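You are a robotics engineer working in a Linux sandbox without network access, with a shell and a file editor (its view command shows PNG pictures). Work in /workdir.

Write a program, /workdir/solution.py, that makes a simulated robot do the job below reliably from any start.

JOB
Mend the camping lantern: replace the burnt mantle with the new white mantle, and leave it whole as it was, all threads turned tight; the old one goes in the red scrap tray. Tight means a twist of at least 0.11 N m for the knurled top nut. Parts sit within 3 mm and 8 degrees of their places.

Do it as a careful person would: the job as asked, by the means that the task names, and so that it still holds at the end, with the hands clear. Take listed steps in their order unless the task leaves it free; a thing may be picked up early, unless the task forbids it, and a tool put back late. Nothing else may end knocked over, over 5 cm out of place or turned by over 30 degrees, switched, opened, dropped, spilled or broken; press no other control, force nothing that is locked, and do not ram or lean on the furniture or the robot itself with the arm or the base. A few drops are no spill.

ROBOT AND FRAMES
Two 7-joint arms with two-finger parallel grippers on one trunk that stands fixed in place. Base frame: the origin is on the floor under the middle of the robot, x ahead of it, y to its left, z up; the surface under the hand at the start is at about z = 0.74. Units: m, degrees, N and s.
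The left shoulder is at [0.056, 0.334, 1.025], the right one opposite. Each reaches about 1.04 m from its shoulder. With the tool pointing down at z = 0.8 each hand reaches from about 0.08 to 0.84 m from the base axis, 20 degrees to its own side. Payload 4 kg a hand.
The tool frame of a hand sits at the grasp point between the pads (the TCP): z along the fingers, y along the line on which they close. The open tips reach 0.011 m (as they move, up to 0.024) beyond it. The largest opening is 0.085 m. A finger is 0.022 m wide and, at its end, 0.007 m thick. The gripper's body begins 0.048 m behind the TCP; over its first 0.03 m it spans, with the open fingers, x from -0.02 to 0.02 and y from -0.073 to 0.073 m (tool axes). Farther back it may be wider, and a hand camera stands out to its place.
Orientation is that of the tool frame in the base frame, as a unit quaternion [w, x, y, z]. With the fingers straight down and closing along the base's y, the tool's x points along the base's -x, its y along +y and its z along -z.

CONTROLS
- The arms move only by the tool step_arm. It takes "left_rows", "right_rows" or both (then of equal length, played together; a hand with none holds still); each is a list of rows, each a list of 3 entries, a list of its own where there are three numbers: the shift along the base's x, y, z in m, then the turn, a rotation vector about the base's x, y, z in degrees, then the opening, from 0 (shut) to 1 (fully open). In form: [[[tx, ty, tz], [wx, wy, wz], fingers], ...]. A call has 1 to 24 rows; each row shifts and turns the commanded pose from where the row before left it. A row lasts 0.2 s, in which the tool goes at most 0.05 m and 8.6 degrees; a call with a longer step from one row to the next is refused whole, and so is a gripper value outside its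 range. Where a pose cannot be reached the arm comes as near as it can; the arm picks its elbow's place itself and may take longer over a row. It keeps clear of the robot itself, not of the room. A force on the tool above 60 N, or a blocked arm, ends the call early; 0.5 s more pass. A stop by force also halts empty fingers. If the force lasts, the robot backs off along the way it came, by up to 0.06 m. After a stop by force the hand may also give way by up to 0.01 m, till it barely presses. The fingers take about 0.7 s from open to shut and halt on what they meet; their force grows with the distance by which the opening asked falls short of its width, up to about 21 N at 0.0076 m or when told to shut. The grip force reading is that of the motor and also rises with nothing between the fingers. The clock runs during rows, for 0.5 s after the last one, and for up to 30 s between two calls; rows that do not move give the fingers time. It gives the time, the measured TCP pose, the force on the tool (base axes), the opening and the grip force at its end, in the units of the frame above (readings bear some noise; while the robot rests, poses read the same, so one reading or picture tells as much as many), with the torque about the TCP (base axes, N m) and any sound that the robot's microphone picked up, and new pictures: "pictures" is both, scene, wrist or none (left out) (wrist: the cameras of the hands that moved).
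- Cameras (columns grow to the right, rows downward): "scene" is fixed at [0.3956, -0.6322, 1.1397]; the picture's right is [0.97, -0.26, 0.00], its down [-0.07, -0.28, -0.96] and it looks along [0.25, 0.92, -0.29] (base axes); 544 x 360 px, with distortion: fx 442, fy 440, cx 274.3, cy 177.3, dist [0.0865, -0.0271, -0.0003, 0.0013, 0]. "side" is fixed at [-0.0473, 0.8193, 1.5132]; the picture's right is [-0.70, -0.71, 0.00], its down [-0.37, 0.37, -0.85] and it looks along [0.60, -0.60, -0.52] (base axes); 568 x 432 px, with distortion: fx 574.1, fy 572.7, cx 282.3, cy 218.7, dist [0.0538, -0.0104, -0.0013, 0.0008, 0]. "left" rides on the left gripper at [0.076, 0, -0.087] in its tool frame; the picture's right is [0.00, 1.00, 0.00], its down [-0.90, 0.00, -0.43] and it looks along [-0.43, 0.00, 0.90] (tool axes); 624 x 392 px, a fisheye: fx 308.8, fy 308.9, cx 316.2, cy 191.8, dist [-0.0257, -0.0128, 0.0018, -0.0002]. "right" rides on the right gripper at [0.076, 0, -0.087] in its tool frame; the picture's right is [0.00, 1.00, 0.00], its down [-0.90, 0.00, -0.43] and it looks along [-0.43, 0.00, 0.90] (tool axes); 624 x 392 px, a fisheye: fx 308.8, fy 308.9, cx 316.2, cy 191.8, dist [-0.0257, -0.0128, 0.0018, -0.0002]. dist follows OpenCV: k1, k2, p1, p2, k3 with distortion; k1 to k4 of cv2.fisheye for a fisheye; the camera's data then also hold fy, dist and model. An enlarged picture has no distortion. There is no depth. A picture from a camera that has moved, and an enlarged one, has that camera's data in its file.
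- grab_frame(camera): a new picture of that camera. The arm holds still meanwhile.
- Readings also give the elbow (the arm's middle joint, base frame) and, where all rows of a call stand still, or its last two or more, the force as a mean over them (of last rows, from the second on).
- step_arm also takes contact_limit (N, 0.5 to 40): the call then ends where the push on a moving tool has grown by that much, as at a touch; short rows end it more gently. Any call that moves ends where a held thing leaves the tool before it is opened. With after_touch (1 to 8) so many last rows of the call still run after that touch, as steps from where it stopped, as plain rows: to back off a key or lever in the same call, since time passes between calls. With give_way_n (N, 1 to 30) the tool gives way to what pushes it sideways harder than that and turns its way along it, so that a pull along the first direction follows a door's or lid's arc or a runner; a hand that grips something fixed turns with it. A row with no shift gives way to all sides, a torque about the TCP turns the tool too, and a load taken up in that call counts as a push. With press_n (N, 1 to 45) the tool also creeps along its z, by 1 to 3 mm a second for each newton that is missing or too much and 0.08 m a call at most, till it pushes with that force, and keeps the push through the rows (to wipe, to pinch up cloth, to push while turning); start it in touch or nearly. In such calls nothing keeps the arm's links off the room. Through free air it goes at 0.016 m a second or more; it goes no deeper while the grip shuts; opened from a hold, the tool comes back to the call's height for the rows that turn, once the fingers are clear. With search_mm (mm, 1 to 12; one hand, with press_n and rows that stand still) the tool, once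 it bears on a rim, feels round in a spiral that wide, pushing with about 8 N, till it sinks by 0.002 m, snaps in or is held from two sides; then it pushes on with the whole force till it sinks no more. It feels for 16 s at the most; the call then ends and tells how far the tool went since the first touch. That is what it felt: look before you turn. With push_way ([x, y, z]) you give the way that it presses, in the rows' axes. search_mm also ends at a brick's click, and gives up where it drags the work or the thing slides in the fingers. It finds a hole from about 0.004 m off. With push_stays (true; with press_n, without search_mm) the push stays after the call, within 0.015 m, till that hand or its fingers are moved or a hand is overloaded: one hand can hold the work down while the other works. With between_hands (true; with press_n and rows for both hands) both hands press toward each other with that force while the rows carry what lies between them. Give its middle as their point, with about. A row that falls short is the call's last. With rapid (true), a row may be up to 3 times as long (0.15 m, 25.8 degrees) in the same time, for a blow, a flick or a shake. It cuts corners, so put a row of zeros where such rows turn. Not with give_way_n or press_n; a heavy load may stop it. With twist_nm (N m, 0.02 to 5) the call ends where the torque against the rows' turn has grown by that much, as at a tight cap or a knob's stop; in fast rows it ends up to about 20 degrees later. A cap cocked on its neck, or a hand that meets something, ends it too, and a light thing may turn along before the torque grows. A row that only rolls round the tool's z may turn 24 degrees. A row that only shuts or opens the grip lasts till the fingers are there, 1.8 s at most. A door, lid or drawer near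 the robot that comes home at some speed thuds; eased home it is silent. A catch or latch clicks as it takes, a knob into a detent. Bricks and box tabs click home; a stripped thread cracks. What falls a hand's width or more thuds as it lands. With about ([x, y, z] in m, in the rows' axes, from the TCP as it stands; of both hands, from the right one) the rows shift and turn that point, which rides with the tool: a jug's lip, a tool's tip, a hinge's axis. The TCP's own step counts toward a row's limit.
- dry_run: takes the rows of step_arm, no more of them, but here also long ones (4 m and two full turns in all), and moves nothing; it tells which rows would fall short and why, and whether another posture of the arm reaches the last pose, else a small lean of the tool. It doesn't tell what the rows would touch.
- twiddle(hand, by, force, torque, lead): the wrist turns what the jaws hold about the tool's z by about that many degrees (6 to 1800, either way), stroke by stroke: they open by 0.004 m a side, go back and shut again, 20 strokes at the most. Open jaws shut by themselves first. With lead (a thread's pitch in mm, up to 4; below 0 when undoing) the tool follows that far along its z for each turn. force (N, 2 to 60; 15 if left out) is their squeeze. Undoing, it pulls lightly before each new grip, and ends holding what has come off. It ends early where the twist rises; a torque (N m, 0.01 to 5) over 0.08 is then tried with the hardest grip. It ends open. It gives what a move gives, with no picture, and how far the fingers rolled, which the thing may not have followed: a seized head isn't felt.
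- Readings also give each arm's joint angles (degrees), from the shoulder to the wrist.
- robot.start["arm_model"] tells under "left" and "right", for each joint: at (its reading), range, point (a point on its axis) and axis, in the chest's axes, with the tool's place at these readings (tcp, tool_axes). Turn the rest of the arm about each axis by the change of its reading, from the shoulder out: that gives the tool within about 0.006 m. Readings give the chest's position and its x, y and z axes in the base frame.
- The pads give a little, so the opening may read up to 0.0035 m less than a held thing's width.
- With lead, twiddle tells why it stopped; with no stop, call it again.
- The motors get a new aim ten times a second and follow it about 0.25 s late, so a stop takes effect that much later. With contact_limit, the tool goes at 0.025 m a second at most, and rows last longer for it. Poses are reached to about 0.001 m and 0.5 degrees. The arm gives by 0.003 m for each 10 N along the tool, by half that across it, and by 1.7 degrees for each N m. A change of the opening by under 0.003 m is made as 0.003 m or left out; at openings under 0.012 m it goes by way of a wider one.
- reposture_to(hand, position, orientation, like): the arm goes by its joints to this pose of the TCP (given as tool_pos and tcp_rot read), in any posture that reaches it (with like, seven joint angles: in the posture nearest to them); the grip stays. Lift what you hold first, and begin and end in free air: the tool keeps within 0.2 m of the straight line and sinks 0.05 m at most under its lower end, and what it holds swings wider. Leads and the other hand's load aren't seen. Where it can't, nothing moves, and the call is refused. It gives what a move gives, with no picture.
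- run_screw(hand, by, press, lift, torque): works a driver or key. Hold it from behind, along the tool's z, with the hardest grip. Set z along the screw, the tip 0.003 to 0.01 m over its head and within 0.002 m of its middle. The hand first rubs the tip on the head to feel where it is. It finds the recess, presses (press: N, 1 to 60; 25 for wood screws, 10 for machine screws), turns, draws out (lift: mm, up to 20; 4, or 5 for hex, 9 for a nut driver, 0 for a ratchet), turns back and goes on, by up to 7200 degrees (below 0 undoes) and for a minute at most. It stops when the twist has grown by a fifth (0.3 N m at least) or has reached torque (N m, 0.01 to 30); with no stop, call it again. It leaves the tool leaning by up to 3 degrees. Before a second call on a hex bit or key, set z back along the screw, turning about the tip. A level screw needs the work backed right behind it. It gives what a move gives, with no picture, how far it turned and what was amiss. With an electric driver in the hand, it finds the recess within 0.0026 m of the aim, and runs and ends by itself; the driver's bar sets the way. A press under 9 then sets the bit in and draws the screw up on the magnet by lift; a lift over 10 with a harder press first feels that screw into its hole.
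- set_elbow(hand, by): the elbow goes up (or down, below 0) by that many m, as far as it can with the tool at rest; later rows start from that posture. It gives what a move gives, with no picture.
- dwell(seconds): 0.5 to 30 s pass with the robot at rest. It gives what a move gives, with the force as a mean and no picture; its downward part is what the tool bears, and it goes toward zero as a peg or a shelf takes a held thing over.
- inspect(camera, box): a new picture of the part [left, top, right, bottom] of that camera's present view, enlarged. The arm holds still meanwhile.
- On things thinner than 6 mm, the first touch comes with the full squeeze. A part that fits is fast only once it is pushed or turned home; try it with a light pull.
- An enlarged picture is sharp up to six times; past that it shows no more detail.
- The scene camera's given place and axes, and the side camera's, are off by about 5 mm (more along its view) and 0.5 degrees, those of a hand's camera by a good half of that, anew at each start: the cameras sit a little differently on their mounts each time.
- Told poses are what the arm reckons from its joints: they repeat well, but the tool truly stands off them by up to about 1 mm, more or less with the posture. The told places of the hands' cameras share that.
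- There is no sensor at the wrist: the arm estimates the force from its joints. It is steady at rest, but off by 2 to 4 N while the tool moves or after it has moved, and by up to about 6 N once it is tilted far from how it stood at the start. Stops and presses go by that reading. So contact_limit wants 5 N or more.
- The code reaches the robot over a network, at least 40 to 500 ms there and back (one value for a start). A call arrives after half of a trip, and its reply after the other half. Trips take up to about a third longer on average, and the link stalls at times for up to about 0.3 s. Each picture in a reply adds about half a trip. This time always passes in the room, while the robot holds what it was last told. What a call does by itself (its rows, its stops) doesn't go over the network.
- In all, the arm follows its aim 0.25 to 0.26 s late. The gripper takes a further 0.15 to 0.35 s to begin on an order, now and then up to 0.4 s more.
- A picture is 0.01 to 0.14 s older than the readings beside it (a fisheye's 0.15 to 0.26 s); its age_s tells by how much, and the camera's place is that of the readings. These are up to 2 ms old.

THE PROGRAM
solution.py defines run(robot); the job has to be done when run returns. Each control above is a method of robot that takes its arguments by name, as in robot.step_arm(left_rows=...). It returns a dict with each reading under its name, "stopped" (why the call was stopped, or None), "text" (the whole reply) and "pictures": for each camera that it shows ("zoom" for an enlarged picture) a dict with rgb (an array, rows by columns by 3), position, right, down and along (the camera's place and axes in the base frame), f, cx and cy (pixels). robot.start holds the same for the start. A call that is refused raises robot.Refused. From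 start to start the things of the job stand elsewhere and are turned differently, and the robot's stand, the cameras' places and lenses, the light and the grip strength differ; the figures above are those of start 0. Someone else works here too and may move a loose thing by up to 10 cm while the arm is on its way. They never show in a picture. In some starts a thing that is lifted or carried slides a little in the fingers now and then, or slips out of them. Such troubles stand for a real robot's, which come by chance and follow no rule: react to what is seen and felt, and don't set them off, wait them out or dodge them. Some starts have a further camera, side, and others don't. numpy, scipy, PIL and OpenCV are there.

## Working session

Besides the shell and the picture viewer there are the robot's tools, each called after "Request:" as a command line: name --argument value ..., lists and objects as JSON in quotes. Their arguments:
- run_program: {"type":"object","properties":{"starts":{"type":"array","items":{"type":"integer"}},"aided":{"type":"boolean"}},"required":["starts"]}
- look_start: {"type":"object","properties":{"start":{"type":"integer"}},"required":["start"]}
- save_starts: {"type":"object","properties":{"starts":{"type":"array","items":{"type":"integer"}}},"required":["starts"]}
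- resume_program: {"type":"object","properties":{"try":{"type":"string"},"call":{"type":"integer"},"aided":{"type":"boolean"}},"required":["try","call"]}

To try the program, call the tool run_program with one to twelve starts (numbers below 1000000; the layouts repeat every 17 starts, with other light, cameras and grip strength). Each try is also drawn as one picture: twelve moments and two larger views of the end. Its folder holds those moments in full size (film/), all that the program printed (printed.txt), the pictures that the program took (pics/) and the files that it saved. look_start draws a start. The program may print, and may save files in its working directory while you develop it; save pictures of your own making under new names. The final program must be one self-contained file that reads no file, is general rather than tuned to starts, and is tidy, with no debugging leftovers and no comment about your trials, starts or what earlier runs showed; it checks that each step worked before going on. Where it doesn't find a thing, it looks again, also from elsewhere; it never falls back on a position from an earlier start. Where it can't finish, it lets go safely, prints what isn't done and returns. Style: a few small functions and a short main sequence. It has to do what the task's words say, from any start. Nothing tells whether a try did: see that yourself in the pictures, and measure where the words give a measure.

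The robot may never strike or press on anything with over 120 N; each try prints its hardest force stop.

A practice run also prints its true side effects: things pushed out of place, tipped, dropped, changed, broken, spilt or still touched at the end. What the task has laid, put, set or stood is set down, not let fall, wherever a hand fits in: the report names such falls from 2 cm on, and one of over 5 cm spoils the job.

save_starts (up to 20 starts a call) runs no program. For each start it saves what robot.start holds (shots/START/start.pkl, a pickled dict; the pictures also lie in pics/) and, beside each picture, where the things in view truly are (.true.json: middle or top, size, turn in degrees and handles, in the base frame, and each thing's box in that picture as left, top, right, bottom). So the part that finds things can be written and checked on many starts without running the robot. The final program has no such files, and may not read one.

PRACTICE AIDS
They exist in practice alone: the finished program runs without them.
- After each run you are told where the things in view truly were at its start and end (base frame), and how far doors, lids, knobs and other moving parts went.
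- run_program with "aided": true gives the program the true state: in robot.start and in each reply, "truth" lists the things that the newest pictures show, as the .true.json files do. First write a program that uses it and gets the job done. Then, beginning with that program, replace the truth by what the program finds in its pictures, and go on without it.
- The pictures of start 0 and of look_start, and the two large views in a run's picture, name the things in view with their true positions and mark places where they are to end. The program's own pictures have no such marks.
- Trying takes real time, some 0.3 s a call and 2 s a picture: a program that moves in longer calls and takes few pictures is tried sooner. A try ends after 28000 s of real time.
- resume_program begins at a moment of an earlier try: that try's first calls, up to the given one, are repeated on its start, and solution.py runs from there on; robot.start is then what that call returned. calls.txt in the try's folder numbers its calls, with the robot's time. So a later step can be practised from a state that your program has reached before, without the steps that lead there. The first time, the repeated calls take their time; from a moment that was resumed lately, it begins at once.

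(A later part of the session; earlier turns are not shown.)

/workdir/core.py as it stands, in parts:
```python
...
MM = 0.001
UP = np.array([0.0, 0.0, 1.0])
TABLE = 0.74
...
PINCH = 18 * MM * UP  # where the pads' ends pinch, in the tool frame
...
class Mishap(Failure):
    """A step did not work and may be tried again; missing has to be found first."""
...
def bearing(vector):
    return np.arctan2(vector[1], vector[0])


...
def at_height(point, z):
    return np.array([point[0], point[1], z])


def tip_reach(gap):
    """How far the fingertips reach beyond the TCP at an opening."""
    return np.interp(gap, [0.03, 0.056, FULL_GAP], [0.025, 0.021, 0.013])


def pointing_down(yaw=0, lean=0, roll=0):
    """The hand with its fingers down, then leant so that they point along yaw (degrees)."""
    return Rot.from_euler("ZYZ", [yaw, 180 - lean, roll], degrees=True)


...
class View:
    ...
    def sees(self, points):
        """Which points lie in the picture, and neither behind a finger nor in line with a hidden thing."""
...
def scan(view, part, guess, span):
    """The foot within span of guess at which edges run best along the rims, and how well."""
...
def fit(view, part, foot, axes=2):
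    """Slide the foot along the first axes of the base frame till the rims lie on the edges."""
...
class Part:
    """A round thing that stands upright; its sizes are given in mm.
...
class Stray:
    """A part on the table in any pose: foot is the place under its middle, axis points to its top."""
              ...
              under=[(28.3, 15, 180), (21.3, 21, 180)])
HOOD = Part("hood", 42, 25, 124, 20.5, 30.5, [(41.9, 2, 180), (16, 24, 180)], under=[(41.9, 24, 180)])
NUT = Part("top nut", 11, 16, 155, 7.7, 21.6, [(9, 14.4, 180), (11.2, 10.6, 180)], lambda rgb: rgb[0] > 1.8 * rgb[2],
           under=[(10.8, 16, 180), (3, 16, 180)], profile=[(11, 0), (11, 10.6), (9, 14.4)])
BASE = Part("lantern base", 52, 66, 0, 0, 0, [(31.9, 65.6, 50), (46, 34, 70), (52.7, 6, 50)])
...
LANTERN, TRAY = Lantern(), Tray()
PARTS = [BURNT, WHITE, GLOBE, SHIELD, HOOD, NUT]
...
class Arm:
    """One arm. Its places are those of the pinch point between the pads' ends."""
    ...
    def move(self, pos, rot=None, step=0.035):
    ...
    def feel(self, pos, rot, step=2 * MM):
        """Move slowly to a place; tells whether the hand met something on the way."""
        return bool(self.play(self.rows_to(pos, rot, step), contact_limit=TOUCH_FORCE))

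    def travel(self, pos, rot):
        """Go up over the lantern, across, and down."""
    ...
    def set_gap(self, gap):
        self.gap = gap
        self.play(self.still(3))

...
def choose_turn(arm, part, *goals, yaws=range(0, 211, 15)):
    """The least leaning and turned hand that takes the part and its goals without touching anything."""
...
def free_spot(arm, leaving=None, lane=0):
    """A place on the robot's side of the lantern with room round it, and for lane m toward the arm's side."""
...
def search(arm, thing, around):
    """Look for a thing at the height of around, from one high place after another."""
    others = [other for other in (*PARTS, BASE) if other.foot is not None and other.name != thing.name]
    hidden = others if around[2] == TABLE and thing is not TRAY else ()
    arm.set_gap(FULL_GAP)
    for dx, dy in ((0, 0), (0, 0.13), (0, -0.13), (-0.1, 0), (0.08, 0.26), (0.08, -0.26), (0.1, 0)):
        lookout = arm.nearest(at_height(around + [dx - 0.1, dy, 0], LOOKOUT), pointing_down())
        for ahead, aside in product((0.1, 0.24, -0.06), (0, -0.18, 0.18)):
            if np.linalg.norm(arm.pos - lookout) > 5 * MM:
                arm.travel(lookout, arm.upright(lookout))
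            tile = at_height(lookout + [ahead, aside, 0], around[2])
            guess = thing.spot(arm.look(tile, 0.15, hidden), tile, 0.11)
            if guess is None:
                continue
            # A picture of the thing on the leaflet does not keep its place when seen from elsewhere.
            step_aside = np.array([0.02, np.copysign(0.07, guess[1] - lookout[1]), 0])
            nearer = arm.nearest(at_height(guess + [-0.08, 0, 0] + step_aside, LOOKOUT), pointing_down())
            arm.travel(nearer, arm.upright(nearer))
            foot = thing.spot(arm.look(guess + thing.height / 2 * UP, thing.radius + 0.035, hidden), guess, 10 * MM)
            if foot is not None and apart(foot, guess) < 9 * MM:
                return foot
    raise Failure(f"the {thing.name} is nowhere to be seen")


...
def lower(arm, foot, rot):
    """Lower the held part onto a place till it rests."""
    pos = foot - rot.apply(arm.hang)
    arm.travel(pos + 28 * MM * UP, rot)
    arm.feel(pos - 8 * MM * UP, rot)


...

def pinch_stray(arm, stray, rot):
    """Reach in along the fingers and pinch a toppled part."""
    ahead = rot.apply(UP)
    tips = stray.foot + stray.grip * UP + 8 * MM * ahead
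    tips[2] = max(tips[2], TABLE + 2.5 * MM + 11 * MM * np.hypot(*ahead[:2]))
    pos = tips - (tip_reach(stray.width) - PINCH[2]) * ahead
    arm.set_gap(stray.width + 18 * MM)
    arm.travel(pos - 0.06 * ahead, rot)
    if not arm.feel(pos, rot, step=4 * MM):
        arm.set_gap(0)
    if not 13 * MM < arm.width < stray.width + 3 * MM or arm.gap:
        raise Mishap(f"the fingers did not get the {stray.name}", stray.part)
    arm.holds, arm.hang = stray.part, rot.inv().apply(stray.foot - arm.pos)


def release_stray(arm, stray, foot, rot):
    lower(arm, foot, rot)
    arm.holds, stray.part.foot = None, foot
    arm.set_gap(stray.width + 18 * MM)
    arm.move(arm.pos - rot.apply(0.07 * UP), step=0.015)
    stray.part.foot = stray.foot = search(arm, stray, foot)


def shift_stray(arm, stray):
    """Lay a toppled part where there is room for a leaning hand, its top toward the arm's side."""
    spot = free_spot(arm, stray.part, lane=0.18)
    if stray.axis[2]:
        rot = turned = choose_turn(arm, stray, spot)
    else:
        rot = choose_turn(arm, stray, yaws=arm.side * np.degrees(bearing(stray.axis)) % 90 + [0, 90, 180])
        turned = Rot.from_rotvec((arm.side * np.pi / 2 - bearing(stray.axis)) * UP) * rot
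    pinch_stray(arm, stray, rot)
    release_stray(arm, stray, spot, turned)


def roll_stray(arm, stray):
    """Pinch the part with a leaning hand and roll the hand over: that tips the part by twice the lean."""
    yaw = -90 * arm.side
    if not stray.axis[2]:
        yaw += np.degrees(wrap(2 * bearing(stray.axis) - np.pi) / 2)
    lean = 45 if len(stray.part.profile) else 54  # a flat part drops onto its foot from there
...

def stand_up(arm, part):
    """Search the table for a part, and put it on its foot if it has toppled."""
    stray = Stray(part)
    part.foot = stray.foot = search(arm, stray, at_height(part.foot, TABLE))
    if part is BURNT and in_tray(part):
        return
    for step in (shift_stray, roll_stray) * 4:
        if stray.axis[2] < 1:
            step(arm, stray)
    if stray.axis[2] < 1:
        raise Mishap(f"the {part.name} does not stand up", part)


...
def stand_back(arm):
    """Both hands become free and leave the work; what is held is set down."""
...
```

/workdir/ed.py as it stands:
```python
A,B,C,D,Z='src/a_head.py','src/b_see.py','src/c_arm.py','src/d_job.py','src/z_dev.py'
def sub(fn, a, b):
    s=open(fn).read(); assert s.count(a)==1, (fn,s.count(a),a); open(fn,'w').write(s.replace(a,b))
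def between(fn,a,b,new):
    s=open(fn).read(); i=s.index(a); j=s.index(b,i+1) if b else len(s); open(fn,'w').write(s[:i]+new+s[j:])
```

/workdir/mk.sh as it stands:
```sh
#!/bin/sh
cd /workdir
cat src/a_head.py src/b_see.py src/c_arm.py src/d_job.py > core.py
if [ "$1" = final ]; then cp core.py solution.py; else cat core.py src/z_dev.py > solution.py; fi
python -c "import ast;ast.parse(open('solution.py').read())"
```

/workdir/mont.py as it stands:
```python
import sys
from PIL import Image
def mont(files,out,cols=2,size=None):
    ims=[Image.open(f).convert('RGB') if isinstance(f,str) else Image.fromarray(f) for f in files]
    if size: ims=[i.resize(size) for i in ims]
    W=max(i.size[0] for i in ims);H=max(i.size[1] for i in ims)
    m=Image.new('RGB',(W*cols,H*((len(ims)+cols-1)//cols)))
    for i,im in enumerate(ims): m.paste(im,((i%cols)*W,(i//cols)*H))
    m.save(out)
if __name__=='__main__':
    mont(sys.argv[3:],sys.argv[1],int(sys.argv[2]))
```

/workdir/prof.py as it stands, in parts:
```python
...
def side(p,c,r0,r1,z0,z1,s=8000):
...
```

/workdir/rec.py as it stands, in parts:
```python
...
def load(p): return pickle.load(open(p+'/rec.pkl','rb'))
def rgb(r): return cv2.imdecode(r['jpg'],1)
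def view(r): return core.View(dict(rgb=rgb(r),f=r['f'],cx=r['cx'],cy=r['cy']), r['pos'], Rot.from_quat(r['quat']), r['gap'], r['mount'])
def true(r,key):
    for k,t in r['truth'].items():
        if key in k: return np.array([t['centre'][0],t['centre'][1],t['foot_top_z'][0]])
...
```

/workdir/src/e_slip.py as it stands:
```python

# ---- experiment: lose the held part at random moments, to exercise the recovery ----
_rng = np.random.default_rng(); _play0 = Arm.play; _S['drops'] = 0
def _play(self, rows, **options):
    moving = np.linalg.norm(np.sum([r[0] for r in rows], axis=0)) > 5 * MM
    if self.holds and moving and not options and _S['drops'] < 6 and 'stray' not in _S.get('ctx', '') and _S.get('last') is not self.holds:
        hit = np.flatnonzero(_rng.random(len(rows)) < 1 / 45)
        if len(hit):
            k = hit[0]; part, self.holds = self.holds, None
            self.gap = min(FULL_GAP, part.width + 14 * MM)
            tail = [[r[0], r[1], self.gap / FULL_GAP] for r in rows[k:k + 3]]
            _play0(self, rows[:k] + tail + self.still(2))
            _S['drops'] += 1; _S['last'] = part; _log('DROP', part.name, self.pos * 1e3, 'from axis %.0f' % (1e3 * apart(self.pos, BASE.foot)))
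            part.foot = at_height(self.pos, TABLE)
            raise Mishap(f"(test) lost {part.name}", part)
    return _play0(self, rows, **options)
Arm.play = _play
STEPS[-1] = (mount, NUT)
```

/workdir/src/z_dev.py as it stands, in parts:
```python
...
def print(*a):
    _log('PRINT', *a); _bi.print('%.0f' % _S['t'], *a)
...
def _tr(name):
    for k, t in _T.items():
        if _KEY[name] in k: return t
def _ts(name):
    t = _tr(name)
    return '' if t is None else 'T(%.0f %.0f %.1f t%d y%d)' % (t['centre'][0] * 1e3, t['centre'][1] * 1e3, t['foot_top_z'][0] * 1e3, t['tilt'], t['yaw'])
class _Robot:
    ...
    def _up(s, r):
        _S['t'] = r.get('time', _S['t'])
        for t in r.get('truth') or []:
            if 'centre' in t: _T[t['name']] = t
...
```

```bash
cd /workdir; F='lantern base\|leave_tank\|find_lantern\|search\|find_again\|span 7 \|span 110'; awk '$2>=385 && $2<=1080' runs/018_start46/log.txt | grep -v "$F" | cut -c1-165; echo; awk '$2>=388 && $2<=720' runs/018_start45/log.txt | grep -v "$F" | cut -c1-165
```

```text
 125  387.7 DROP hood [637.7 205.3 929.8] from axis 96
 125  387.7 PRINT Trying again: (test) lost hood.
 139  410.6   spot hood span 10 sc 0.99 [666.8 272.8 740. ] d [ 0.6 -0.3] err [ 0.8 -0.2] T(666 273 740.0 t180 y53) [-0. -0. -1.]
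 139  410.6 shift_stray hood
 139  410.6   turn yaw 165
 139  410.6 pinch_stray hood
 148  435.8   stop left [620.2 280.1 769. ] [1.8, 1.9, 0.7] stopped in row 17 (left hand): the force on the to 
 156  450.1   spot hood span 10 sc 0.99 [620.6 280.6 740. ] d [0.4 0.3] err [1.6 0.6] T(619 280 740.0 t180 y53) [-0. -0. -1.]
 156  450.1 roll_stray hood
 156  450.1 pinch_stray hood
 164  477.0   stop left [621.  286.4 828. ] [0.5, 1.7, 0.3] stopped in row 24 (left hand): the held thing left 
 164  477.0 PRINT Trying again: the hood slipped out of the fingers.
 179  499.9   spot hood span 10 sc 0.81 [632.7 320.3 740. ] d [5.2 6.3] err [-6.3  2.3] T(639 318 740.0 t0 y95) [-0. -0. -1.]
 179  499.9 shift_stray hood
 179  499.9   turn yaw 75
 179  499.9 pinch_stray hood
 189  524.5   stop left [622.  279.7 776.6] [0.3, 0.2, -0.6] stopped in row 18 (left hand): the force on the to 
 197  537.6   spot hood span 10 sc 0.82 [615.1 274.9 740. ] d [ 3.7 -2.8] err [-6.9 -4.1] T(622 279 740.0 t0 y98) [-0. -0. -1.]
 197  537.6 roll_stray hood
 197  537.6 pinch_stray hood
 216  586.5   spot hood span 10 sc 0.99 [619.4 248.7 740. ] d [-0.2 -0.2] err [0.4 0.7] T(619 248 740.0 t180 y71) [-0. -0. -1.]
 216  586.5 shift_stray hood
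 216  586.5   turn yaw 90
 216  586.5 pinch_stray hood
 225  609.8   stop left [620.3 279.4 769.3] [1.7, 1.1, 0.7] stopped in row 17 (left hand): the force on the to 
 233  622.2   spot hood span 10 sc 0.99 [621.  279.3 740. ] d [-0.4 -0.3] err [-0.  -0.7] T(621 280 740.0 t180 y71) [-0. -0. -1.]
 233  622.2 roll_stray hood
 233  622.2 pinch_stray hood
 251  668.7   spot hood span 10 sc 0.82 [615.3 304.4 740. ] d [4.2 5.5] err [-6.7  2.4] T(622 302 740.0 t0 y106) [-0. -0. -1.]
 251  668.7 shift_stray hood
 251  668.7   turn yaw 105
 251  668.7 pinch_stray hood
 257  683.3   stop left [615.1 304.3 864.6] [0.6, 1.5, -1.4] stopped in row 6 (left hand): the held thing left  
 257  683.3 PRINT Trying again: the hood slipped out of the fingers.
 272  706.4   spot hood span 10 sc 0.80 [609.2 293.1 740. ] d [ 3.2 -4.1] err [-7.8 -4.9] T(617 298 740.0 t0 y108) [-0. -0. -1.]
 272  706.4 shift_stray hood
 272  706.4   turn yaw 135
 272  706.4 pinch_stray hood
 280  727.5   stop left [623.8 280.5 776.9] [0.7, 1.1, -0.2] stopped in row 18 (left hand): the force on the to 
 288  741.6   spot hood span 10 sc 0.84 [616. 276. 740.] d [ 3.2 -2.6] err [-8. -4.] T(624 280 740.0 t0 y112) [-0. -0. -1.]
 288  741.6 roll_stray hood
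 288  741.6 pinch_stray hood
 307  790.4   spot hood span 10 sc 0.98 [613.2 263.7 740. ] d [ 0.2 -0.8] err [-2.8 -6.3] T(616 270 733.0 t109 y38) [-0. -0. -1.]
 307  790.4 shift_stray hood
 307  790.4   turn yaw 60
 307  790.4 pinch_stray hood
 314  807.5   stop left [620.5 280.1 769.7] [0.6, 0.7, 0.8] stopped in row 16 (left hand): the force on the to 
 322  819.2   spot hood span 10 sc 0.99 [621.2 279.5 740. ] d [-0.2  0.1] err [ 0.2 -0.5] T(621 280 740.0 t180 y84) [-0. -0. -1.]
 322  819.2 roll_stray hood
 322  819.2 pinch_stray hood
 328  839.5 PRINT Trying again: the fingers did not get the hood.
 344  869.0   spot hood span 10 sc 0.99 [630.6 351.6 740. ] d [ 0.6 -0.4] err [1.6 0.6] T(629 351 740.0 t180 y86) [-0. -0. -1.]
 344  869.0 shift_stray hood
 344  869.0   turn yaw 60
 344  869.0 pinch_stray hood
 350  882.4   stop left [630.5 351.1 817.4] [1.7, 2.0, -0.2] stopped in row 3 (left hand): the held thing left  
 350  882.4 PRINT Trying again: the hood slipped out of the fingers.
 365  908.7   spot hood span 10 sc 0.98 [625.6 347.2 740. ] d [ 0.  -0.2] err [ 9.6 -6.8] T(616 354 715.0 t142 y71) [-0. -0. -1.]
 365  908.7 shift_stray hood
 365  908.7   turn yaw 75
 365  908.7 pinch_stray hood
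 374  932.3   stop left [620.5 280.1 769.3] [1.1, 0.8, 0.6] stopped in row 18 (left hand): the force on the to 
 382  944.1   spot hood span 10 sc 0.99 [621.2 279.5 740. ] d [-0.3 -0.9] err [1.2 0.5] T(620 279 740.0 t180 y75) [-0. -0. -1.]
 382  944.1 roll_stray hood
 382  944.1 pinch_stray hood
 400  991.0   spot hood span 10 sc 0.98 [621.8 201.3 740. ] d [0.6 0.6] err [0.8 0.3] T(621 201 740.0 t180 y-133) [-0. -0. -1.]
 400  991.0 shift_stray hood
 400  991.0   turn yaw 75
 400  991.0 pinch_stray hood
 409 1014.7   stop left [620.3 279.8 769.6] [1.3, 1.4, 0.4] stopped in row 17 (left hand): the force on the to 
 417 1026.4   spot hood span 10 sc 0.98 [620.3 278.6 740. ] d [-0.9 -0.1] err [ 0.3 -0.4] T(620 279 740.0 t180 y-133) [-0. -0. -1.]
 417 1026.4 roll_stray hood
 417 1026.4 pinch_stray hood
 435 1073.5   spot hood span 10 sc 0.98 [621.  214.7 740. ] d [0.2 0.9] err [1.  0.7] T(620 214 740.0 t180 y45) [-0. -0. -1.]
 435 1073.5 shift_stray hood
 435 1073.5   turn yaw 75
 435 1073.5 pinch_stray hood

 124  389.9   stop left [459.4 179.7 946.8] [1.3, -1.8, 0.4]  ['heard: thud']
 124  389.9 DROP hood [459.4 179.6 928.8] from axis 196
 124  389.9 PRINT Trying again: (test) lost hood.
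 138  412.7   spot hood span 10 sc 0.79 [450.1 173.  740. ] d [ 3.8 -3.4] err [-8.9 -3. ] T(459 176 740.0 t0 y-48) [-0. -0. -1.]
 138  412.7 shift_stray hood
 138  412.7   turn yaw 15
 138  412.7 pinch_stray hood
 146  430.9   stop left [462.2 178.9 776.3] [1.1, -0.9, 2.3] stopped in row 16 (left hand): the force on the to 
 154  443.1   spot hood span 10 sc 0.76 [461.1 185.6 740. ] d [3.9 4.6] err [-8.9  4.6] T(470 181 740.0 t0 y-50) [-0. -0. -1.]
 154  443.1 roll_stray hood
 154  443.1 pinch_stray hood
 173  493.0   spot hood span 10 sc 0.98 [476.5 175.5 740. ] d [0.7 0.1] err [15.5  0.5] T(461 175 720.0 t108 y-160) [-0. -0. -1.]
 173  493.0 shift_stray hood
 173  493.0   turn yaw 15
 173  493.0 pinch_stray hood
 178  505.2 PRINT Trying again: the fingers did not get the hood.
 193  530.8   spot hood span 10 sc 0.99 [479.9 250.5 740. ] d [-0.8  0.7] err [-0.1  6.5] T(480 244 730.0 t166 y177) [-0. -0. -1.]
 193  530.8 shift_stray hood
 193  530.8   turn yaw 60
 193  530.8 pinch_stray hood
 202  553.4   stop left [460.4 179.6 769.7] [1.1, -0.8, 2.7] stopped in row 17 (left hand): the force on the to 
 210  565.6   spot hood span 10 sc 0.98 [459.7 180.4 740. ] d [0.  0.1] err [-0.3  0.4] T(460 180 740.0 t180 y179) [-0. -0. -1.]
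 210  565.6 roll_stray hood
 210  565.6 pinch_stray hood
 228  612.5   spot hood span 10 sc 0.76 [451.1 218.  740. ] d [10.6  2.9] err [-0.9  1. ] T(452 217 740.0 t0 y-4) [0. 0. 1.]
 241  626.3   spot hood span 10 sc 0.78 [444.8 212.9 740. ] d [ 4.9 -8.5] err [-7.2 -4.1] T(452 217 740.0 t0 y-4) [-0. -0. -1.]
 245  631.8   spot hood span 10 sc 0.79 [443.9 213.4 740. ] d [ 4.5 -7.8] err [-8.1 -3.6] T(452 217 740.0 t0 y-4) [-0. -0. -1.]
 259  648.7   spot hood span 10 sc 0.54 [450.6 217.4 740. ] d [ 8.9 10.4] err [-1.4  0.4] T(452 217 740.0 t0 y-4) [0. 0. 1.]
 264  656.2   spot hood span 10 sc 0.27 None   T(452 217 740.0 t0 y-4) [-0. -0. -1.]
 273  667.5   spot hood span 10 sc 0.76 [442.9 220.5 740. ] d [7.2 6. ] err [-9.1  3.5] T(452 217 740.0 t0 y-4) [-0. -0. -1.]
 279  674.9   spot hood span 10 sc 0.75 [443. 221. 740.] d [7.9 6.6] err [-9.  4.] T(452 217 740.0 t0 y-4) [-0. -0. -1.]
 291  690.1   spot hood span 10 sc 0.18 None   T(452 217 740.0 t0 y-4) [-0. -0. -1.]
 300  701.8   spot hood span 10 sc 0.38 [451.6 217.4 740. ] d [  7.6 -10.6] err [-0.4  0.4] T(452 217 740.0 t0 y-4) [0. 0. 1.]
 308  716.2   spot hood span 10 sc 0.19 None   T(452 217 740.0 t0 y-4) [-0. -0. -1.]
```

```bash
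cd /workdir && F='lantern base\|leave_tank\|find_lantern\|search\|find_again\|span 7 \|span 110'; awk '$2>=655 && $2<=925' runs/018_start40/log.txt | grep -v "$F" | cut -c1-185; grep -h -A12 DROP runs/018*/log.txt | grep -E "DROP|span 7 " | cut -c1-120; cat rec.py
```

```text
 297  656.4   stop left [511.  195.7 938.9] [-2.9, -0.1, -2.0]  ['heard: thud']
 297  656.4 DROP top nut [511.1 195.6 920.9] from axis 57
 297  656.4 PRINT Trying again: (test) lost top nut.
 311  677.8   spot top nut span 10 sc 0.74 [442.  180.4 740. ] d [-4.  1.] err [-3.  -0.6] T(445 181 735.0 t119 y-76) [-1.  -0.1  0. ]
 311  677.8 shift_stray top nut
 311  677.8   turn [  7. 175.   0.]
 311  677.8 pinch_stray top nut
 321  707.4   stop left [481.3 340.8 768. ] [-1.0, -3.0, -0.3] stopped in row 17 (left hand): the force on the to 
 331  726.9   spot top nut span 10 sc 0.87 [480.7 335.7 740. ] d [-2. -3.] err [-0.3 -0.3] T(481 336 735.0 t119 y174) [-0.1 -1.   0. ]
 331  726.9 roll_stray top nut
 331  726.9 pinch_stray top nut
 342  759.6   stop left [482.3 348.2 764.7] [-2.1, -0.7, 0.1] stopped in row 16 (left hand): the force on the to 
 350  773.5   spot top nut span 10 sc 0.74 [480.  327.9 740. ] d [0.5 0.3] err [-0.   0.9] T(480 327 740.0 t180 y-24) [-0. -0. -1.]
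 350  773.5 shift_stray top nut
 350  773.5   turn yaw 30
 350  773.5 pinch_stray top nut
 357  790.6   stop left [480.2 339.6 772.7] [-0.8, -1.2, -0.8] stopped in row 17 (left hand): the force on the to 
 365  811.2   spot top nut span 10 sc 0.69 [480. 339. 740.] d [ 2. -1.] err [0. 0.] T(480 339 740.0 t180 y-24) [-0. -0. -1.]
 365  811.2 roll_stray top nut
 365  811.2 pinch_stray top nut
 375  842.3   stop left [479.9 352.  764.5] [-1.8, -0.9, -1.1] stopped in row 16 (left hand): the force on the to 
 383  856.3   spot top nut span 10 sc 0.83 [479.8 333.3 740. ] d [-2. -2.] err [-0.2  1.3] T(480 332 736.0 t86 y-178) [-0. -1.  0.]
 383  856.3 shift_stray top nut
 383  856.3   turn yaw 90
 383  856.3 pinch_stray top nut
 392  883.7   stop left [480.6 340.6 768.2] [-0.7, -1.1, -0.5] stopped in row 18 (left hand): the force on the to 
 401  908.3   spot top nut span 10 sc 0.80 [481. 343. 740.] d [4. 0.] err [0. 2.] T(481 341 736.0 t86 y2) [-1.  0.  0.]
 401  908.3 roll_stray top nut
 401  908.3 pinch_stray top nut
 403  916.3   joints left [ -4.7  58.   -9.   44.7   6.6 117.5  10.1] [523.7 349.5 945.1]
 403  916.3   stop left [523.7 349.5 945.1] [-1.0, 1.1, -1.0]  ['left hand out of reach, approached as far as the arm can: row 23 (row 23: joint 6 at its end (1 is at the shoulder); sho
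 404  917.2   joints left [ -4.7  58.   -8.9  44.6   6.6 117.5  10.2] [523.9 349.6 944.8]
 405  918.1   joints left [ -2.6  58.   -2.4  44.1   2.7 117.7  11.7] [525.3 349.  944.5]
 405  918.1   stop left [525.3 349.  944.5] [-1.4, -0.1, -2.0]  ['left hand out of reach, approached as far as the arm can: row 1 (row 1: joint 6 at its end (1 is at the shoulder); shor
 406  919.0   joints left [ -2.6  57.8  -2.3  44.6   2.6 117.3  11.1] [525.2 349.2 944.2]
 406  919.0   stop left [525.2 349.2 944.2] [-1.4, -0.9, -1.5]  ['left hand out of reach, approached as far as the arm can: row 1 (row 1: joint 6 at its end (1 is at the shoulder); shor
 406  919.0 PRINT Trying again: the left hand did not get there: out of reach.
 407  921.0   joints left [ -2.6  57.9  -2.3  44.3   2.6 117.5  11.1] [525.8 349.  944.7]
 154  452.3 DROP globe [614.8  66.1 892.3] from axis 1
 164  469.7   spot globe span 7 sc 0.79 [615.1  65.  800. ] d [-0.  -0.2] err [0.1 0. ] T(615 65 800.0 t0 y-104) 
 220  567.0 DROP white mantle [729.3  80.6 826.8] from axis 115
 230  586.4   spot white mantle span 7 sc 0.22 None   T(763 76 740.0 t0 y56) 
 293  697.2 DROP heat shield [614.6  65.1 906.1] from axis 0
 303  714.3   spot heat shield span 7 sc 0.65 [614.2  64.6 850. ] d [-0.8 -0.6] err [0.2 0.6] T(614 64 850.0 t0 y-98) 
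 146  413.0 DROP heat shield [398.9 100.1 783.2] from axis 185
 156  428.6   spot heat shield span 7 sc 0.27 None   T(399 96 740.0 t0 y-165) 
 297  656.4 DROP top nut [511.1 195.6 920.9] from axis 57
 306  671.1   spot top nut span 7 sc 0.33 None   T(445 181 735.0 t119 y-76) 
  98  349.9 DROP top nut [580.  198.6 921. ] from axis 98
 108  364.9   spot top nut span 7 sc 0.32 None   T(584 193 740.0 t0 y156) 
 124  389.9 DROP hood [459.4 179.6 928.8] from axis 196
 133  404.6   spot hood span 7 sc 0.20 None   T(459 176 740.0 t0 y-48) 
 349  782.6 DROP globe [647.7 128.8 947.2] from axis 1
 358  796.5   spot globe span 7 sc 0.78 [649.  128.9 800. ] d [0.1 0.2] err [ 0.  -0.1] T(649 129 800.0 t0 y-53) 
 414  893.0 DROP white mantle [447.5  -7.8 939.5] from axis 243
 423  908.3   spot white mantle span 7 sc 0.18 None   T(446 -9 740.0 t0 y-157) 
 458  967.3 DROP globe [479.8 341.1 928.2] from axis 271
 467  981.5   spot globe span 7 sc 0.23 None   T(475 340 740.0 t0 y-51) 
 522 1074.5 DROP hood [452.3 217.1 873.8] from axis 216
 532 1089.3   spot hood span 7 sc 0.17 None   T(456 216 740.0 t0 y-5) 
  99  347.3 DROP top nut [578.5 171.1 921.5] from axis 102
 108  363.4   spot top nut span 7 sc 0.34 None   T(575 158 740.0 t0 y62) 
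 125  387.7 DROP hood [637.7 205.3 929.8] from axis 96
 134  402.8   spot hood span 7 sc 0.16 None   T(666 273 740.0 t180 y53) 
import pickle, cv2, numpy as np, importlib, core
from scipy.spatial.transform import Rotation as Rot
np.set_printoptions(precision=2, suppress=True, linewidth=200)
def load(p): return pickle.load(open(p+'/rec.pkl','rb'))
def rgb(r): return cv2.imdecode(r['jpg'],1)
def view(r): return core.View(dict(rgb=rgb(r),f=r['f'],cx=r['cx'],cy=r['cy']), r['pos'], Rot.from_quat(r['quat']), r['gap'], r['mount'])
def true(r,key):
    for k,t in r['truth'].items():
        if key in k: return np.array([t['centre'][0],t['centre'][1],t['foot_top_z'][0]])
from mont import mont
def draw(r,v,part,foot,col=(0,255,0),im=None,every=3):
    im=rgb(r).copy() if im is None else im
    pts,_=core.outline(v,part,foot); px=v.project(pts); ok=v.sees(pts)
    for p,o in list(zip(px,ok))[::every]: cv2.circle(im,(int(p[0]*16),int(p[1]*16)),14,col if o else (255,0,0),-1,cv2.LINE_AA,4)
    return im
```

```bash
cd /workdir && cat > t8.py <<'EOF'
from rec import *
import glob, sys, re
import core
P={'hood':core.HOOD,'shield':core.SHIELD,'nut':core.NUT}
out=[]; ims=[]
for run in sorted(glob.glob('runs/01[5-9]_*')):
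    R={r['n']:r for r in load(run)}
    for l in open(run+'/log.txt'):
        m=re.match(r' *(\d+) .*spot (hood|heat shield|top nut) span (10|110) .*T\((\S+) (\S+) (\S+) t(\d+) .*\) \[',l)
        if not m or int(m[1]) not in R: continue
        key=m[2].split()[-1]; p=P[key]; r=R[int(m[1])]; v=view(r)
        t=np.array([float(m[4])/1e3,float(m[5])/1e3,.74]); tilt=int(m[7])
        if not v.sees((t+[0,0,.01])[None])[0] or abs(float(m[6])-740)>1 or tilt not in(0,180): continue
        sc=[]
        for shape in (p,p.overturned):
            f,s=core.scan(v,shape,t,0.016); sc.append(s)
        out.append((key,tilt,int(m[3]),*sc,run[5:],int(m[1])))
pickle.dump(out,open('v/t8.pkl','wb'))
for key in P:
  for tilt in (0,180):
    for span in (10,110):
        a=np.array([o[3:5] for o in out if o[:3]==(key,tilt,span)])
        if len(a): print(key,tilt,span,len(a),'up',np.percentile(a[:,0],[0,20,50,80,100]),'over',np.percentile(a[:,1],[0,20,50,80,100]),'diff',np.percentile(a[:,0]-a[:,1],[0,50,100]))
sel=[]
for key,tilt in (('hood',0),('hood',180),('shield',180),('nut',180)):
    c=[o for o in out if o[:3]==(key,tilt,10)]; sel+=[c[0],c[-1]]
ims=[cv2.resize(rgb({r['n']:r for r in load('runs/'+o[5])}[o[6]]),(300,300)) for o in sel]
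cv2.imwrite('v/a.png',np.vstack([np.hstack(ims[:4]),np.hstack(ims[4:])])[...,::-1])
EOF
python t8.py
```

```text
hood 0 10 41 up [0.85 0.86 0.87 0.88 0.89] over [0.72 0.75 0.79 0.81 0.84] diff [0.03 0.09 0.13]
hood 0 110 44 up [0.82 0.88 0.9  0.9  0.92] over [0.77 0.93 0.94 0.95 0.97] diff [-0.13 -0.04  0.05]
hood 180 10 27 up [0.54 0.55 0.56 0.6  0.61] over [0.98 0.98 0.99 0.99 0.99] diff [-0.44 -0.42 -0.37]
hood 180 110 27 up [0.61 0.62 0.63 0.64 0.65] over [0.98 0.99 0.99 0.99 0.99] diff [-0.37 -0.36 -0.34]
shield 0 10 2 up [0.66 0.68 0.71 0.73 0.75] over [0.38 0.39 0.42 0.44 0.45] diff [0.28 0.29 0.3 ]
shield 0 110 2 up [0.61 0.64 0.68 0.73 0.75] over [0.39 0.41 0.44 0.47 0.49] diff [0.22 0.24 0.26]
shield 180 10 3 up [0.41 0.41 0.41 0.41 0.41] over [0.79 0.79 0.8  0.82 0.83] diff [-0.42 -0.39 -0.38]
shield 180 110 3 up [0.5  0.51 0.52 0.55 0.57] over [0.72 0.73 0.75 0.76 0.76] diff [-0.25 -0.22 -0.18]
nut 0 10 6 up [0.69 0.71 0.73 0.74 0.74] over [0.33 0.38 0.4  0.41 0.44] diff [0.3  0.33 0.36]
nut 0 110 6 up [0.77 0.81 0.83 0.85 0.85] over [0.49 0.51 0.56 0.58 0.6 ] diff [0.25 0.27 0.3 ]
nut 180 10 5 up [0.47 0.52 0.54 0.55 0.56] over [0.69 0.7  0.76 0.76 0.76] diff [-0.23 -0.22 -0.17]
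nut 180 110 5 up [0.69 0.7  0.7  0.75 0.77] over [0.72 0.73 0.77 0.8  0.83] diff [-0.09 -0.03 -0.02]
```

View /workdir/v/a.png

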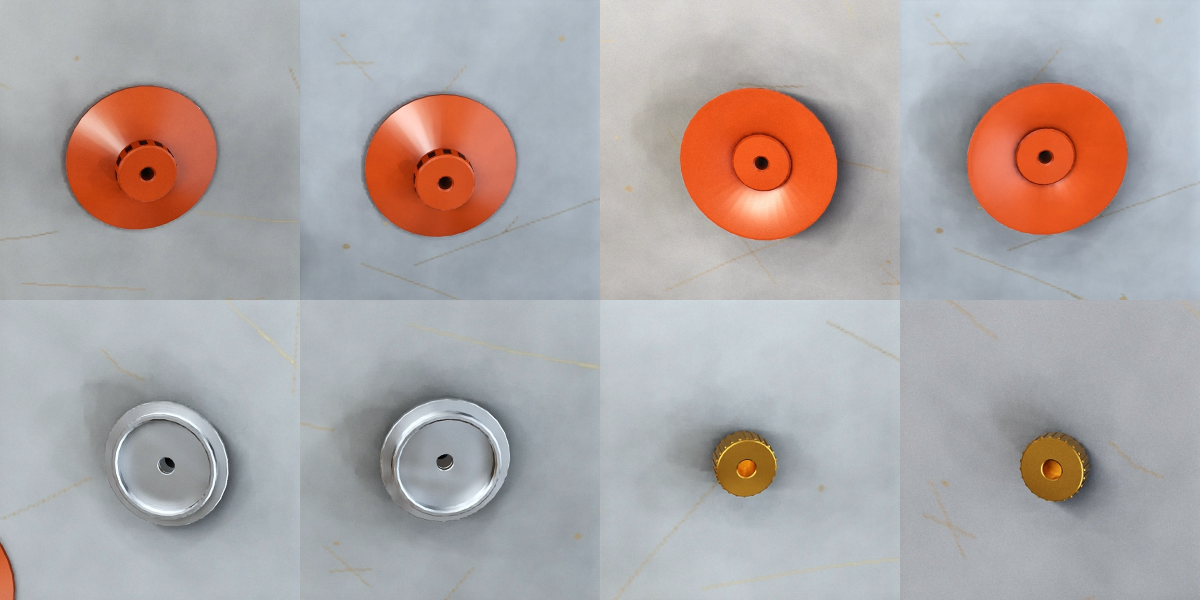

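```bash
cd /workdir && cat > t9.py <<'EOF'
from rec import *
import core
out=pickle.load(open('v/t8.pkl','rb'))
c=[o for o in out if o[:3]==('hood',180,10)][::4]
V=[]
for o in c:
    r={r['n']:r for r in load('runs/'+o[5])}[o[6]]; v=view(r); t=true(r,'hood'); t[2]=.74
    V.append((v,core.fit(v,core.HOOD.overturned,core.scan(v,core.HOOD.overturned,t,.01)[0])))
res=[]
for rad in (15,15.5,16,16.5):
    for h in range(6,22,2):
        p=core.Part('x',42,25,0,0,0,[(rad,h,180)])
        res.append((np.mean([core.scan(v,p,f,0.0005)[1] for v,f in V]),rad,h))
print(sorted(res)[::-1][:5])
EOF
python t9.py
```

```text
[(np.float64(0.9462207300322396), 15.5, 16), (np.float64(0.9444156118801662), 15.5, 14), (np.float64(0.940087011882237), 15.5, 18), (np.float64(0.9297272477831162), 16, 16), (np.float64(0.9272669894354684), 16, 14)]
```

```bash
cd /workdir && cat > e1.py <<'EOF'
from ed import *
sub(B, "under=[(41.9, 24, 180)])", "\n            under=[(41.9, 24, 180), (15.5, 16, 180)])")
sub(B, "(16, 24, 180)], \n", "(16, 24, 180)],\n")
between(D, "def pinch_stray(", "def stand_up(", '''def pinch_stray(arm, stray, rot):
    """Reach in along the fingers and pinch a toppled part; returns where its middle then is in the hand."""
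    ahead, middle = rot.apply(UP), stray.foot + stray.grip * UP
    tips = middle + 8 * MM * ahead
    tips[2] = max(tips[2], TABLE + 2.5 * MM + 11 * MM * np.hypot(*ahead[:2]))
    pos = tips - (tip_reach(stray.width) - PINCH[2]) * ahead
    arm.set_gap(stray.width + 18 * MM)
    arm.travel(pos - 0.06 * ahead, rot)
    if not arm.feel(pos, rot, step=4 * MM):
        arm.set_gap(0)
    if not 13 * MM < arm.width < stray.width + 3 * MM or arm.gap:
        raise Mishap(f"the fingers did not get the {stray.name}", stray.part)
    arm.holds = stray.part
    return rot.inv().apply(middle - arm.pos)


def release_stray(arm, stray, foot, rot, axis):
    """Set the part down and find it again; axis is where its top is known to point."""
    lower(arm, foot, rot)
    arm.holds, stray.part.foot = None, foot
    arm.set_gap(stray.width + 18 * MM)
    arm.move(arm.pos - rot.apply(0.07 * UP), step=0.015)
    stray.part.foot = stray.foot = search(arm, stray, foot)
    if not stray.axis[2] and abs(axis[2]) < 0.5:
        stray.axis = at_height(axis, 0)


def shift_stray(arm, stray):
    """Lay a toppled part where there is room for a leaning hand, its top toward the arm's side."""
    spot = free_spot(arm, stray.part, lane=0.18)
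    if stray.axis[2]:
        rot, turn = choose_turn(arm, stray, spot), Rot.identity()
    else:
        rot = choose_turn(arm, stray, yaws=arm.side * np.degrees(bearing(stray.axis)) % 90 + [0, 90, 180])
        turn = Rot.from_rotvec((arm.side * np.pi / 2 - bearing(stray.axis)) * UP)
    arm.hang = pinch_stray(arm, stray, rot) - rot.inv().apply(stray.grip * UP)
    release_stray(arm, stray, spot, turn * rot, turn.apply(stray.axis))


def roll_stray(arm, stray):
    """Pinch the part with a leaning hand and roll the hand over: that tips the part by twice the lean."""
    lean = 45 if len(stray.part.profile) else 54  # a flat part sinks onto its foot from there
    rot, rolled = (pointing_down(-90 * arm.side, lean, roll) for roll in (0, 180))
    arm.hang = pinch_stray(arm, stray, rot) - rolled.inv().apply(max(stray.radius, stray.height / 2) * UP)
    arm.move(arm.pos + 0.06 * UP, step=0.015)
    arm.move(arm.pos, rolled)
    release_stray(arm, stray, stray.foot, rolled, (rolled * rot.inv()).apply(stray.axis))


''')
sub(D, "hidden), guess, 10 * MM)", "hidden), guess, 14 * MM)")
EOF
python e1.py && ./mk.sh && sed -i 's/span (10|110)/span (10|14|110)/' t8.py && python t8.py | head -4
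cat > gen.py <<'EOF'
"""gen.py RUN CALL EXP: solution.py = core + harness + state of that run at that call + experiment"""
import sys, re, pickle, numpy as np
run, call, exp = sys.argv[1], int(sys.argv[2]), sys.argv[3]
R=pickle.load(open(f'runs/{run}/rec.pkl','rb')); r=[x for x in R if x['n']<=call][-1]
hand=re.search(r"TWIDDLE \{'hand': '(\w+)'", open(f'runs/{run}/log.txt').read())[1]
model=[l for l in open('src/e_setup.py') if l.startswith('_ARM_MODEL')][0]
s=open('core.py').read()+open('src/z_dev.py').read()+model+f'''
_T0 = {r['truth']!r}
def _foot(p): t = _tr(p.name); return np.array([*t['centre'][:2], TABLE if t['tilt'] > 20 else t['foot_top_z'][0]])
def _setup(robot):
    for k, t in _T0.items(): _T.setdefault(k, t)
    robot._up(robot._r.grab_frame(camera='scene'))
    r = robot._r.dwell(seconds=0.5); st = dict(robot._r.start); st.update(r)
    st['pictures'] = {{h: robot._r.grab_frame(camera=h)['pictures'][h] for h in ('left', 'right')}}
    st.setdefault('arm_model', _ARM_MODEL); robot.start = st
    arm, helper = Arm(robot, {hand!r}), Arm(robot, {'right' if hand=='left' else 'left'!r})
    arm.helper, helper.helper = helper, arm; arm.mount = np.array({r['mount'].tolist()!r})
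    for p in (*PARTS, BASE, TRAY): p.foot = _foot(p) if _tr(p.name) else None
    for p in PARTS:
        if p.foot is None: p.foot = at_height(BASE.foot, p.seat)
    return arm, helper
'''+open(f'src/{exp}.py').read()
open('solution.py','w').write(s)
EOF
cat > src/e_flip.py <<'EOF'
_rel0 = release_stray
def _run0(robot):
    arm, helper = _setup(robot)
    for i in range(8):
        s = Stray(HOOD)
        try:
            HOOD.foot = s.foot = search(arm, s, at_height(HOOD.foot, TABLE)); shift_stray(arm, s); a = s.axis[2]
            roll_stray(arm, s); _bi.print(a, '->', s.axis[2], _ts('hood'))
        except Mishap as m:
            _bi.print(m); stand_back(arm)
EOF
python gen.py 018_start46 156 e_flip; sed -n 150,160p runs/018_start46/calls.txt | cut -c1-100
```

```text
hood 0 10 41 up [0.85 0.86 0.87 0.88 0.89] over [0.4  0.41 0.43 0.45 0.47] diff [0.39 0.44 0.48]
hood 0 110 44 up [0.82 0.88 0.9  0.9  0.92] over [0.39 0.43 0.47 0.49 0.67] diff [0.21 0.43 0.52]
hood 180 10 27 up [0.54 0.55 0.56 0.6  0.61] over [0.96 0.96 0.97 0.97 0.97] diff [-0.42 -0.4  -0.36]
hood 180 110 27 up [0.61 0.62 0.63 0.64 0.65] over [0.94 0.95 0.95 0.95 0.96] diff [-0.34 -0.32 -0.3 ]
150 439.1 s step_arm
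151 440.4 s step_arm
152 442.6 s step_arm
153 447.4 s step_arm
154 447.7 s inspect
155 450.1 s step_arm
156 450.4 s inspect
157 452.2 s step_arm
158 457.8 s step_arm
159 461.6 s step_arm
160 463.3 s step_arm
```

Request:
resume_program --try "018_start46" --call 156 --aided true

```text
start 46: the program ran to its end; ended at 1077 s after 289 calls; force stops 0; side effects: none; picture: runs/019_start46/film.png
truly, at the start (base frame, m): lantern base middle [0.661, 0.112, 0.818], turned -61.0 degrees; white mantle middle [0.642, -0.013, 0.758], turned 109.0 degrees; lantern globe middle [0.661, 0.112, 0.828], turned -61.0 degrees; heat shield middle [0.661, 0.112, 0.86], turned -61.0 degrees; lantern hood middle [0.661, 0.112, 0.876], turned -61.0 degrees; knurled top nut middle [0.661, 0.112, 0.897], turned -61.0 degrees; burnt mantle middle [0.661, 0.112, 0.824], turned -61.0 degrees; red scrap tray top [0.707, -0.103, 0.744], turned -9.0 degrees; red scrap tray middle [0.707, -0.103, 0.752], turned -9.0 degrees
truly, at the end (base frame, m): lantern base middle [0.662, 0.112, 0.818], turned -61.0 degrees; white mantle middle [0.642, -0.013, 0.758], turned 109.0 degrees; lantern globe middle [0.662, 0.112, 0.828], turned -61.0 degrees; heat shield middle [0.662, 0.112, 0.86], turned -61.0 degrees; lantern hood middle [0.618, 0.289, 0.752], turned 164.0 degrees; knurled top nut middle [0.575, 0.158, 0.748], turned 62.0 degrees; burnt mantle middle [0.662, 0.112, 0.824], turned -61.0 degrees; red scrap tray top [0.707, -0.103, 0.744], turned -9.0 degrees
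the hood slipped out of the fingers
-1.0 -> 1.0 T(619 288 740.0 t0 y163)
the hood slipped out of the fingers
1.0 -> -1.0 T(620 270 721.0 t109 y7)
-1.0 -> 1.0 T(614 311 740.0 t0 y177)
the fingers did not get the hood
1.0 -> -1.0 T(620 265 740.0 t180 y8)
-1.0 -> 1.0 T(618 289 740.0 t0 y164)
```

```bash
cd /workdir; grep -v "search\|span 110\|pinch_stray\|turn \|leave_tank" runs/019_start46/log.txt | cut -c1-150 | head -36
```

```text
   5  459.0   spot hood span 14 sc 0.97 [619.6 280.6 740. ] d [0.1 0.5] err [0.6 0.6] T(619 280 740.0 t180 y53) [-0. -0. -1.]
   5  459.0 shift_stray hood
  12  476.1   stop left [620.2 279.4 768.9] [0.6, 1.0, -0.3] stopped in row 16 (left hand): the force on the to 
  20  488.0   spot hood span 14 sc 0.96 [620.1 278.9 740. ] d [-0.1 -0. ] err [ 0.1 -0.1] T(620 279 740.0 t180 y53) [-0. -0. -1.]
  20  488.0 roll_stray hood
  28  514.9   stop left [619.3 282.8 828.1] [1.5, 1.6, -0.1] stopped in row 22 (left hand): the held thing left 
  39  534.9   spot hood span 14 sc 0.96 [655.8 249.  740. ] d [-0.6 -0.6] err [-2.2 -2. ] T(658 251 734.0 t167 y19) [-0. -0. -1.]
  39  534.9 shift_stray hood
  48  559.6   stop left [619.6 279.1 768.6] [0.7, 0.7, 0.7] stopped in row 17 (left hand): the force on the to 
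  56  573.3   spot hood span 14 sc 0.96 [618.9 278.8 740. ] d [-1.6 -0.4] err [-0.1 -0.2] T(619 279 740.0 t180 y17) [-0. -0. -1.]
  56  573.3 roll_stray hood
  67  607.9   stop left [618.8 284.  782.7] [2.3, 2.5, 0.0] stopped in row 19 (left hand): the force on the to 
  75  622.0   spot hood span 14 sc 0.50 [619.6 288.5 740. ] d [0.7 1.1] err [0.6 0.5] T(619 288 740.0 t0 y163) [0. 0. 1.]
  80  628.4   spot hood span 14 sc 0.43 [619.5 287.6 740. ] d [ 0.6 -0.1] err [ 0.5 -0.4] T(619 288 740.0 t0 y163) [0. 0. 1.]
  80  628.4 shift_stray hood
  88  647.8   stop left [623.4 280.1 775.9] [2.3, 0.6, 0.4] stopped in row 18 (left hand): the force on the to 
  96  660.0   spot hood span 14 sc 0.42 [622.9 279.6 740. ] d [-0.1  0.4] err [-0.1  0.6] T(623 279 740.0 t0 y165) [0. 0. 1.]
  96  660.0 roll_stray hood
 102  679.7   stop left [625.7 283.1 774.8] [1.3, 1.6, -0.3] stopped in row 2 (left hand): the held thing left  
 103  681.4   stop left [625.9 282.8 833.9] [1.2, 1.3, -1.2] stopped in row 6 (left hand): the held thing left  
 115  703.9   spot hood span 14 sc 0.47 [622.9 280.9 740. ] d [-0.3  0.3] err [-0.1  0.9] T(623 280 740.0 t0 y159) [0. 0. 1.]
 115  703.9 shift_stray hood
 120  715.7   stop left [626.  280.4 776. ] [1.3, 1.3, 1.3] stopped in row 2 (left hand): the held thing left  
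 123  722.5   stop left [623.7 279.8 776.2] [1.3, 0.4, 1.1] stopped in row 18 (left hand): the force on the to 
 131  734.9   spot hood span 14 sc 0.43 [622.8 278.7 740. ] d [ 0.5 -0.1] err [0.8 0.7] T(622 278 740.0 t0 y160) [0. 0. 1.]
 131  734.9 roll_stray hood
 137  754.6   stop left [625.7 285.4 775.4] [1.1, 4.0, 7.7] stopped in row 1 (left hand): the held thing left  
 150  783.6   spot hood span 14 sc 0.97 [621.4 273.6 740. ] d [-0.2 -0.3] err [1.4 3.6] T(620 270 721.0 t109 y7) [-0. -0. -1.]
 155  790.1   spot hood span 14 sc 0.96 [621.5 273.9 740. ] d [-0.2  0.1] err [1.5 3.9] T(620 270 721.0 t109 y7) [-0. -0. -1.]
 155  790.1 shift_stray hood
 162  807.1   stop left [619.8 280.4 769.2] [0.6, 1.1, 0.8] stopped in row 16 (left hand): the force on the to 
 170  818.5   spot hood span 14 sc 0.97 [620.6 280.5 740. ] d [0.2 0.1] err [0.6 0.5] T(620 280 740.0 t180 y19) [-0. -0. -1.]
 170  818.5 roll_stray hood
 180  851.1   stop left [620.8 286.1 784.2] [0.9, 1.7, 0.8] stopped in row 18 (left hand): the force on the to 
 188  865.4   spot hood span 14 sc 0.46 [614.9 311.9 740. ] d [0.8 0.6] err [0.9 0.9] T(614 311 740.0 t0 y177) [0. 0. 1.]
 193  871.9   spot hood span 14 sc 0.41 [613.7 310.8 740. ] d [-0.5 -0.9] err [-0.3 -0.2] T(614 311 740.0 t0 y177) [0. 0. 1.]
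```

```bash
cd /workdir && python - <<'EOF'
import pickle,glob
for run in sorted(glob.glob('runs/01[3-9]*')):
    try: J=pickle.load(open(run+'/moves.pkl','rb'))
    except: continue
    for i,j in enumerate(J):
        if j[11] and 'left the tool' in j[11]:
            print(run[5:],j[0],j[2],'w before %.1f at %.1f'%(J[i-1][9]*1e3,j[9]*1e3), j[11][-60:] if i%50==0 else '')
print(j[11], [j[11] for j in J if j[11] and 'left the tool' in j[11]][0])
EOF
```

```text
013_start24 143 set_down  w before 17.6 at 0.0 
014_start28 10 note_hold top nut w before 21.7 at 0.0 
015_start28 129 pinch_stray heat shield w before 56.7 at 0.0 
015_start28 171 pinch_stray heat shield w before 55.2 at 44.3 
015_start28 224 pinch_stray top nut w before 22.0 at 0.0 
015_start28 430 set_down  w before 31.6 at 0.0 
017_start41 171 set_down  w before 22.7 at 0.0 
017_start41 246 set_down  w before 24.3 at 0.0 
017_start49 306 note_hold top nut w before 21.7 at 0.0 ng left the tool; the commanded pose is now the measured one
017_start49 348 pinch_stray top nut w before 20.3 at 0.0 
018_start46 164 pinch_stray hood w before 83.5 at 72.5 
018_start46 257 pinch_stray hood w before 32.0 at 0.0 
018_start46 350 pinch_stray hood w before 35.5 at 3.9 
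018_start46 910 pinch_stray hood w before 33.9 at 8.2 
018_start46 986 pinch_stray hood w before 31.2 at 20.3 
019_start46 28 pinch_stray hood w before 83.1 at 59.7 
019_start46 102 pinch_stray hood w before 85.0 at 30.8 
019_start46 103 pinch_stray hood w before 30.8 at 0.0 
019_start46 120 pinch_stray hood w before 84.6 at 32.0 
019_start46 137 pinch_stray hood w before 85.0 at 32.0 
None stopped in row 22 (left hand): the held thing left the tool; the commanded pose is now the measured one
```

```bash
cd /workdir && sed -i 's/STEPS\[-1\] = (mount, NUT)/STEPS[-1] = (mount, NUT)\nTRIES = 5/' src/e_slip.py && ./mk.sh && cat src/e_slip.py >> solution.py
```

```text
(no output)
```

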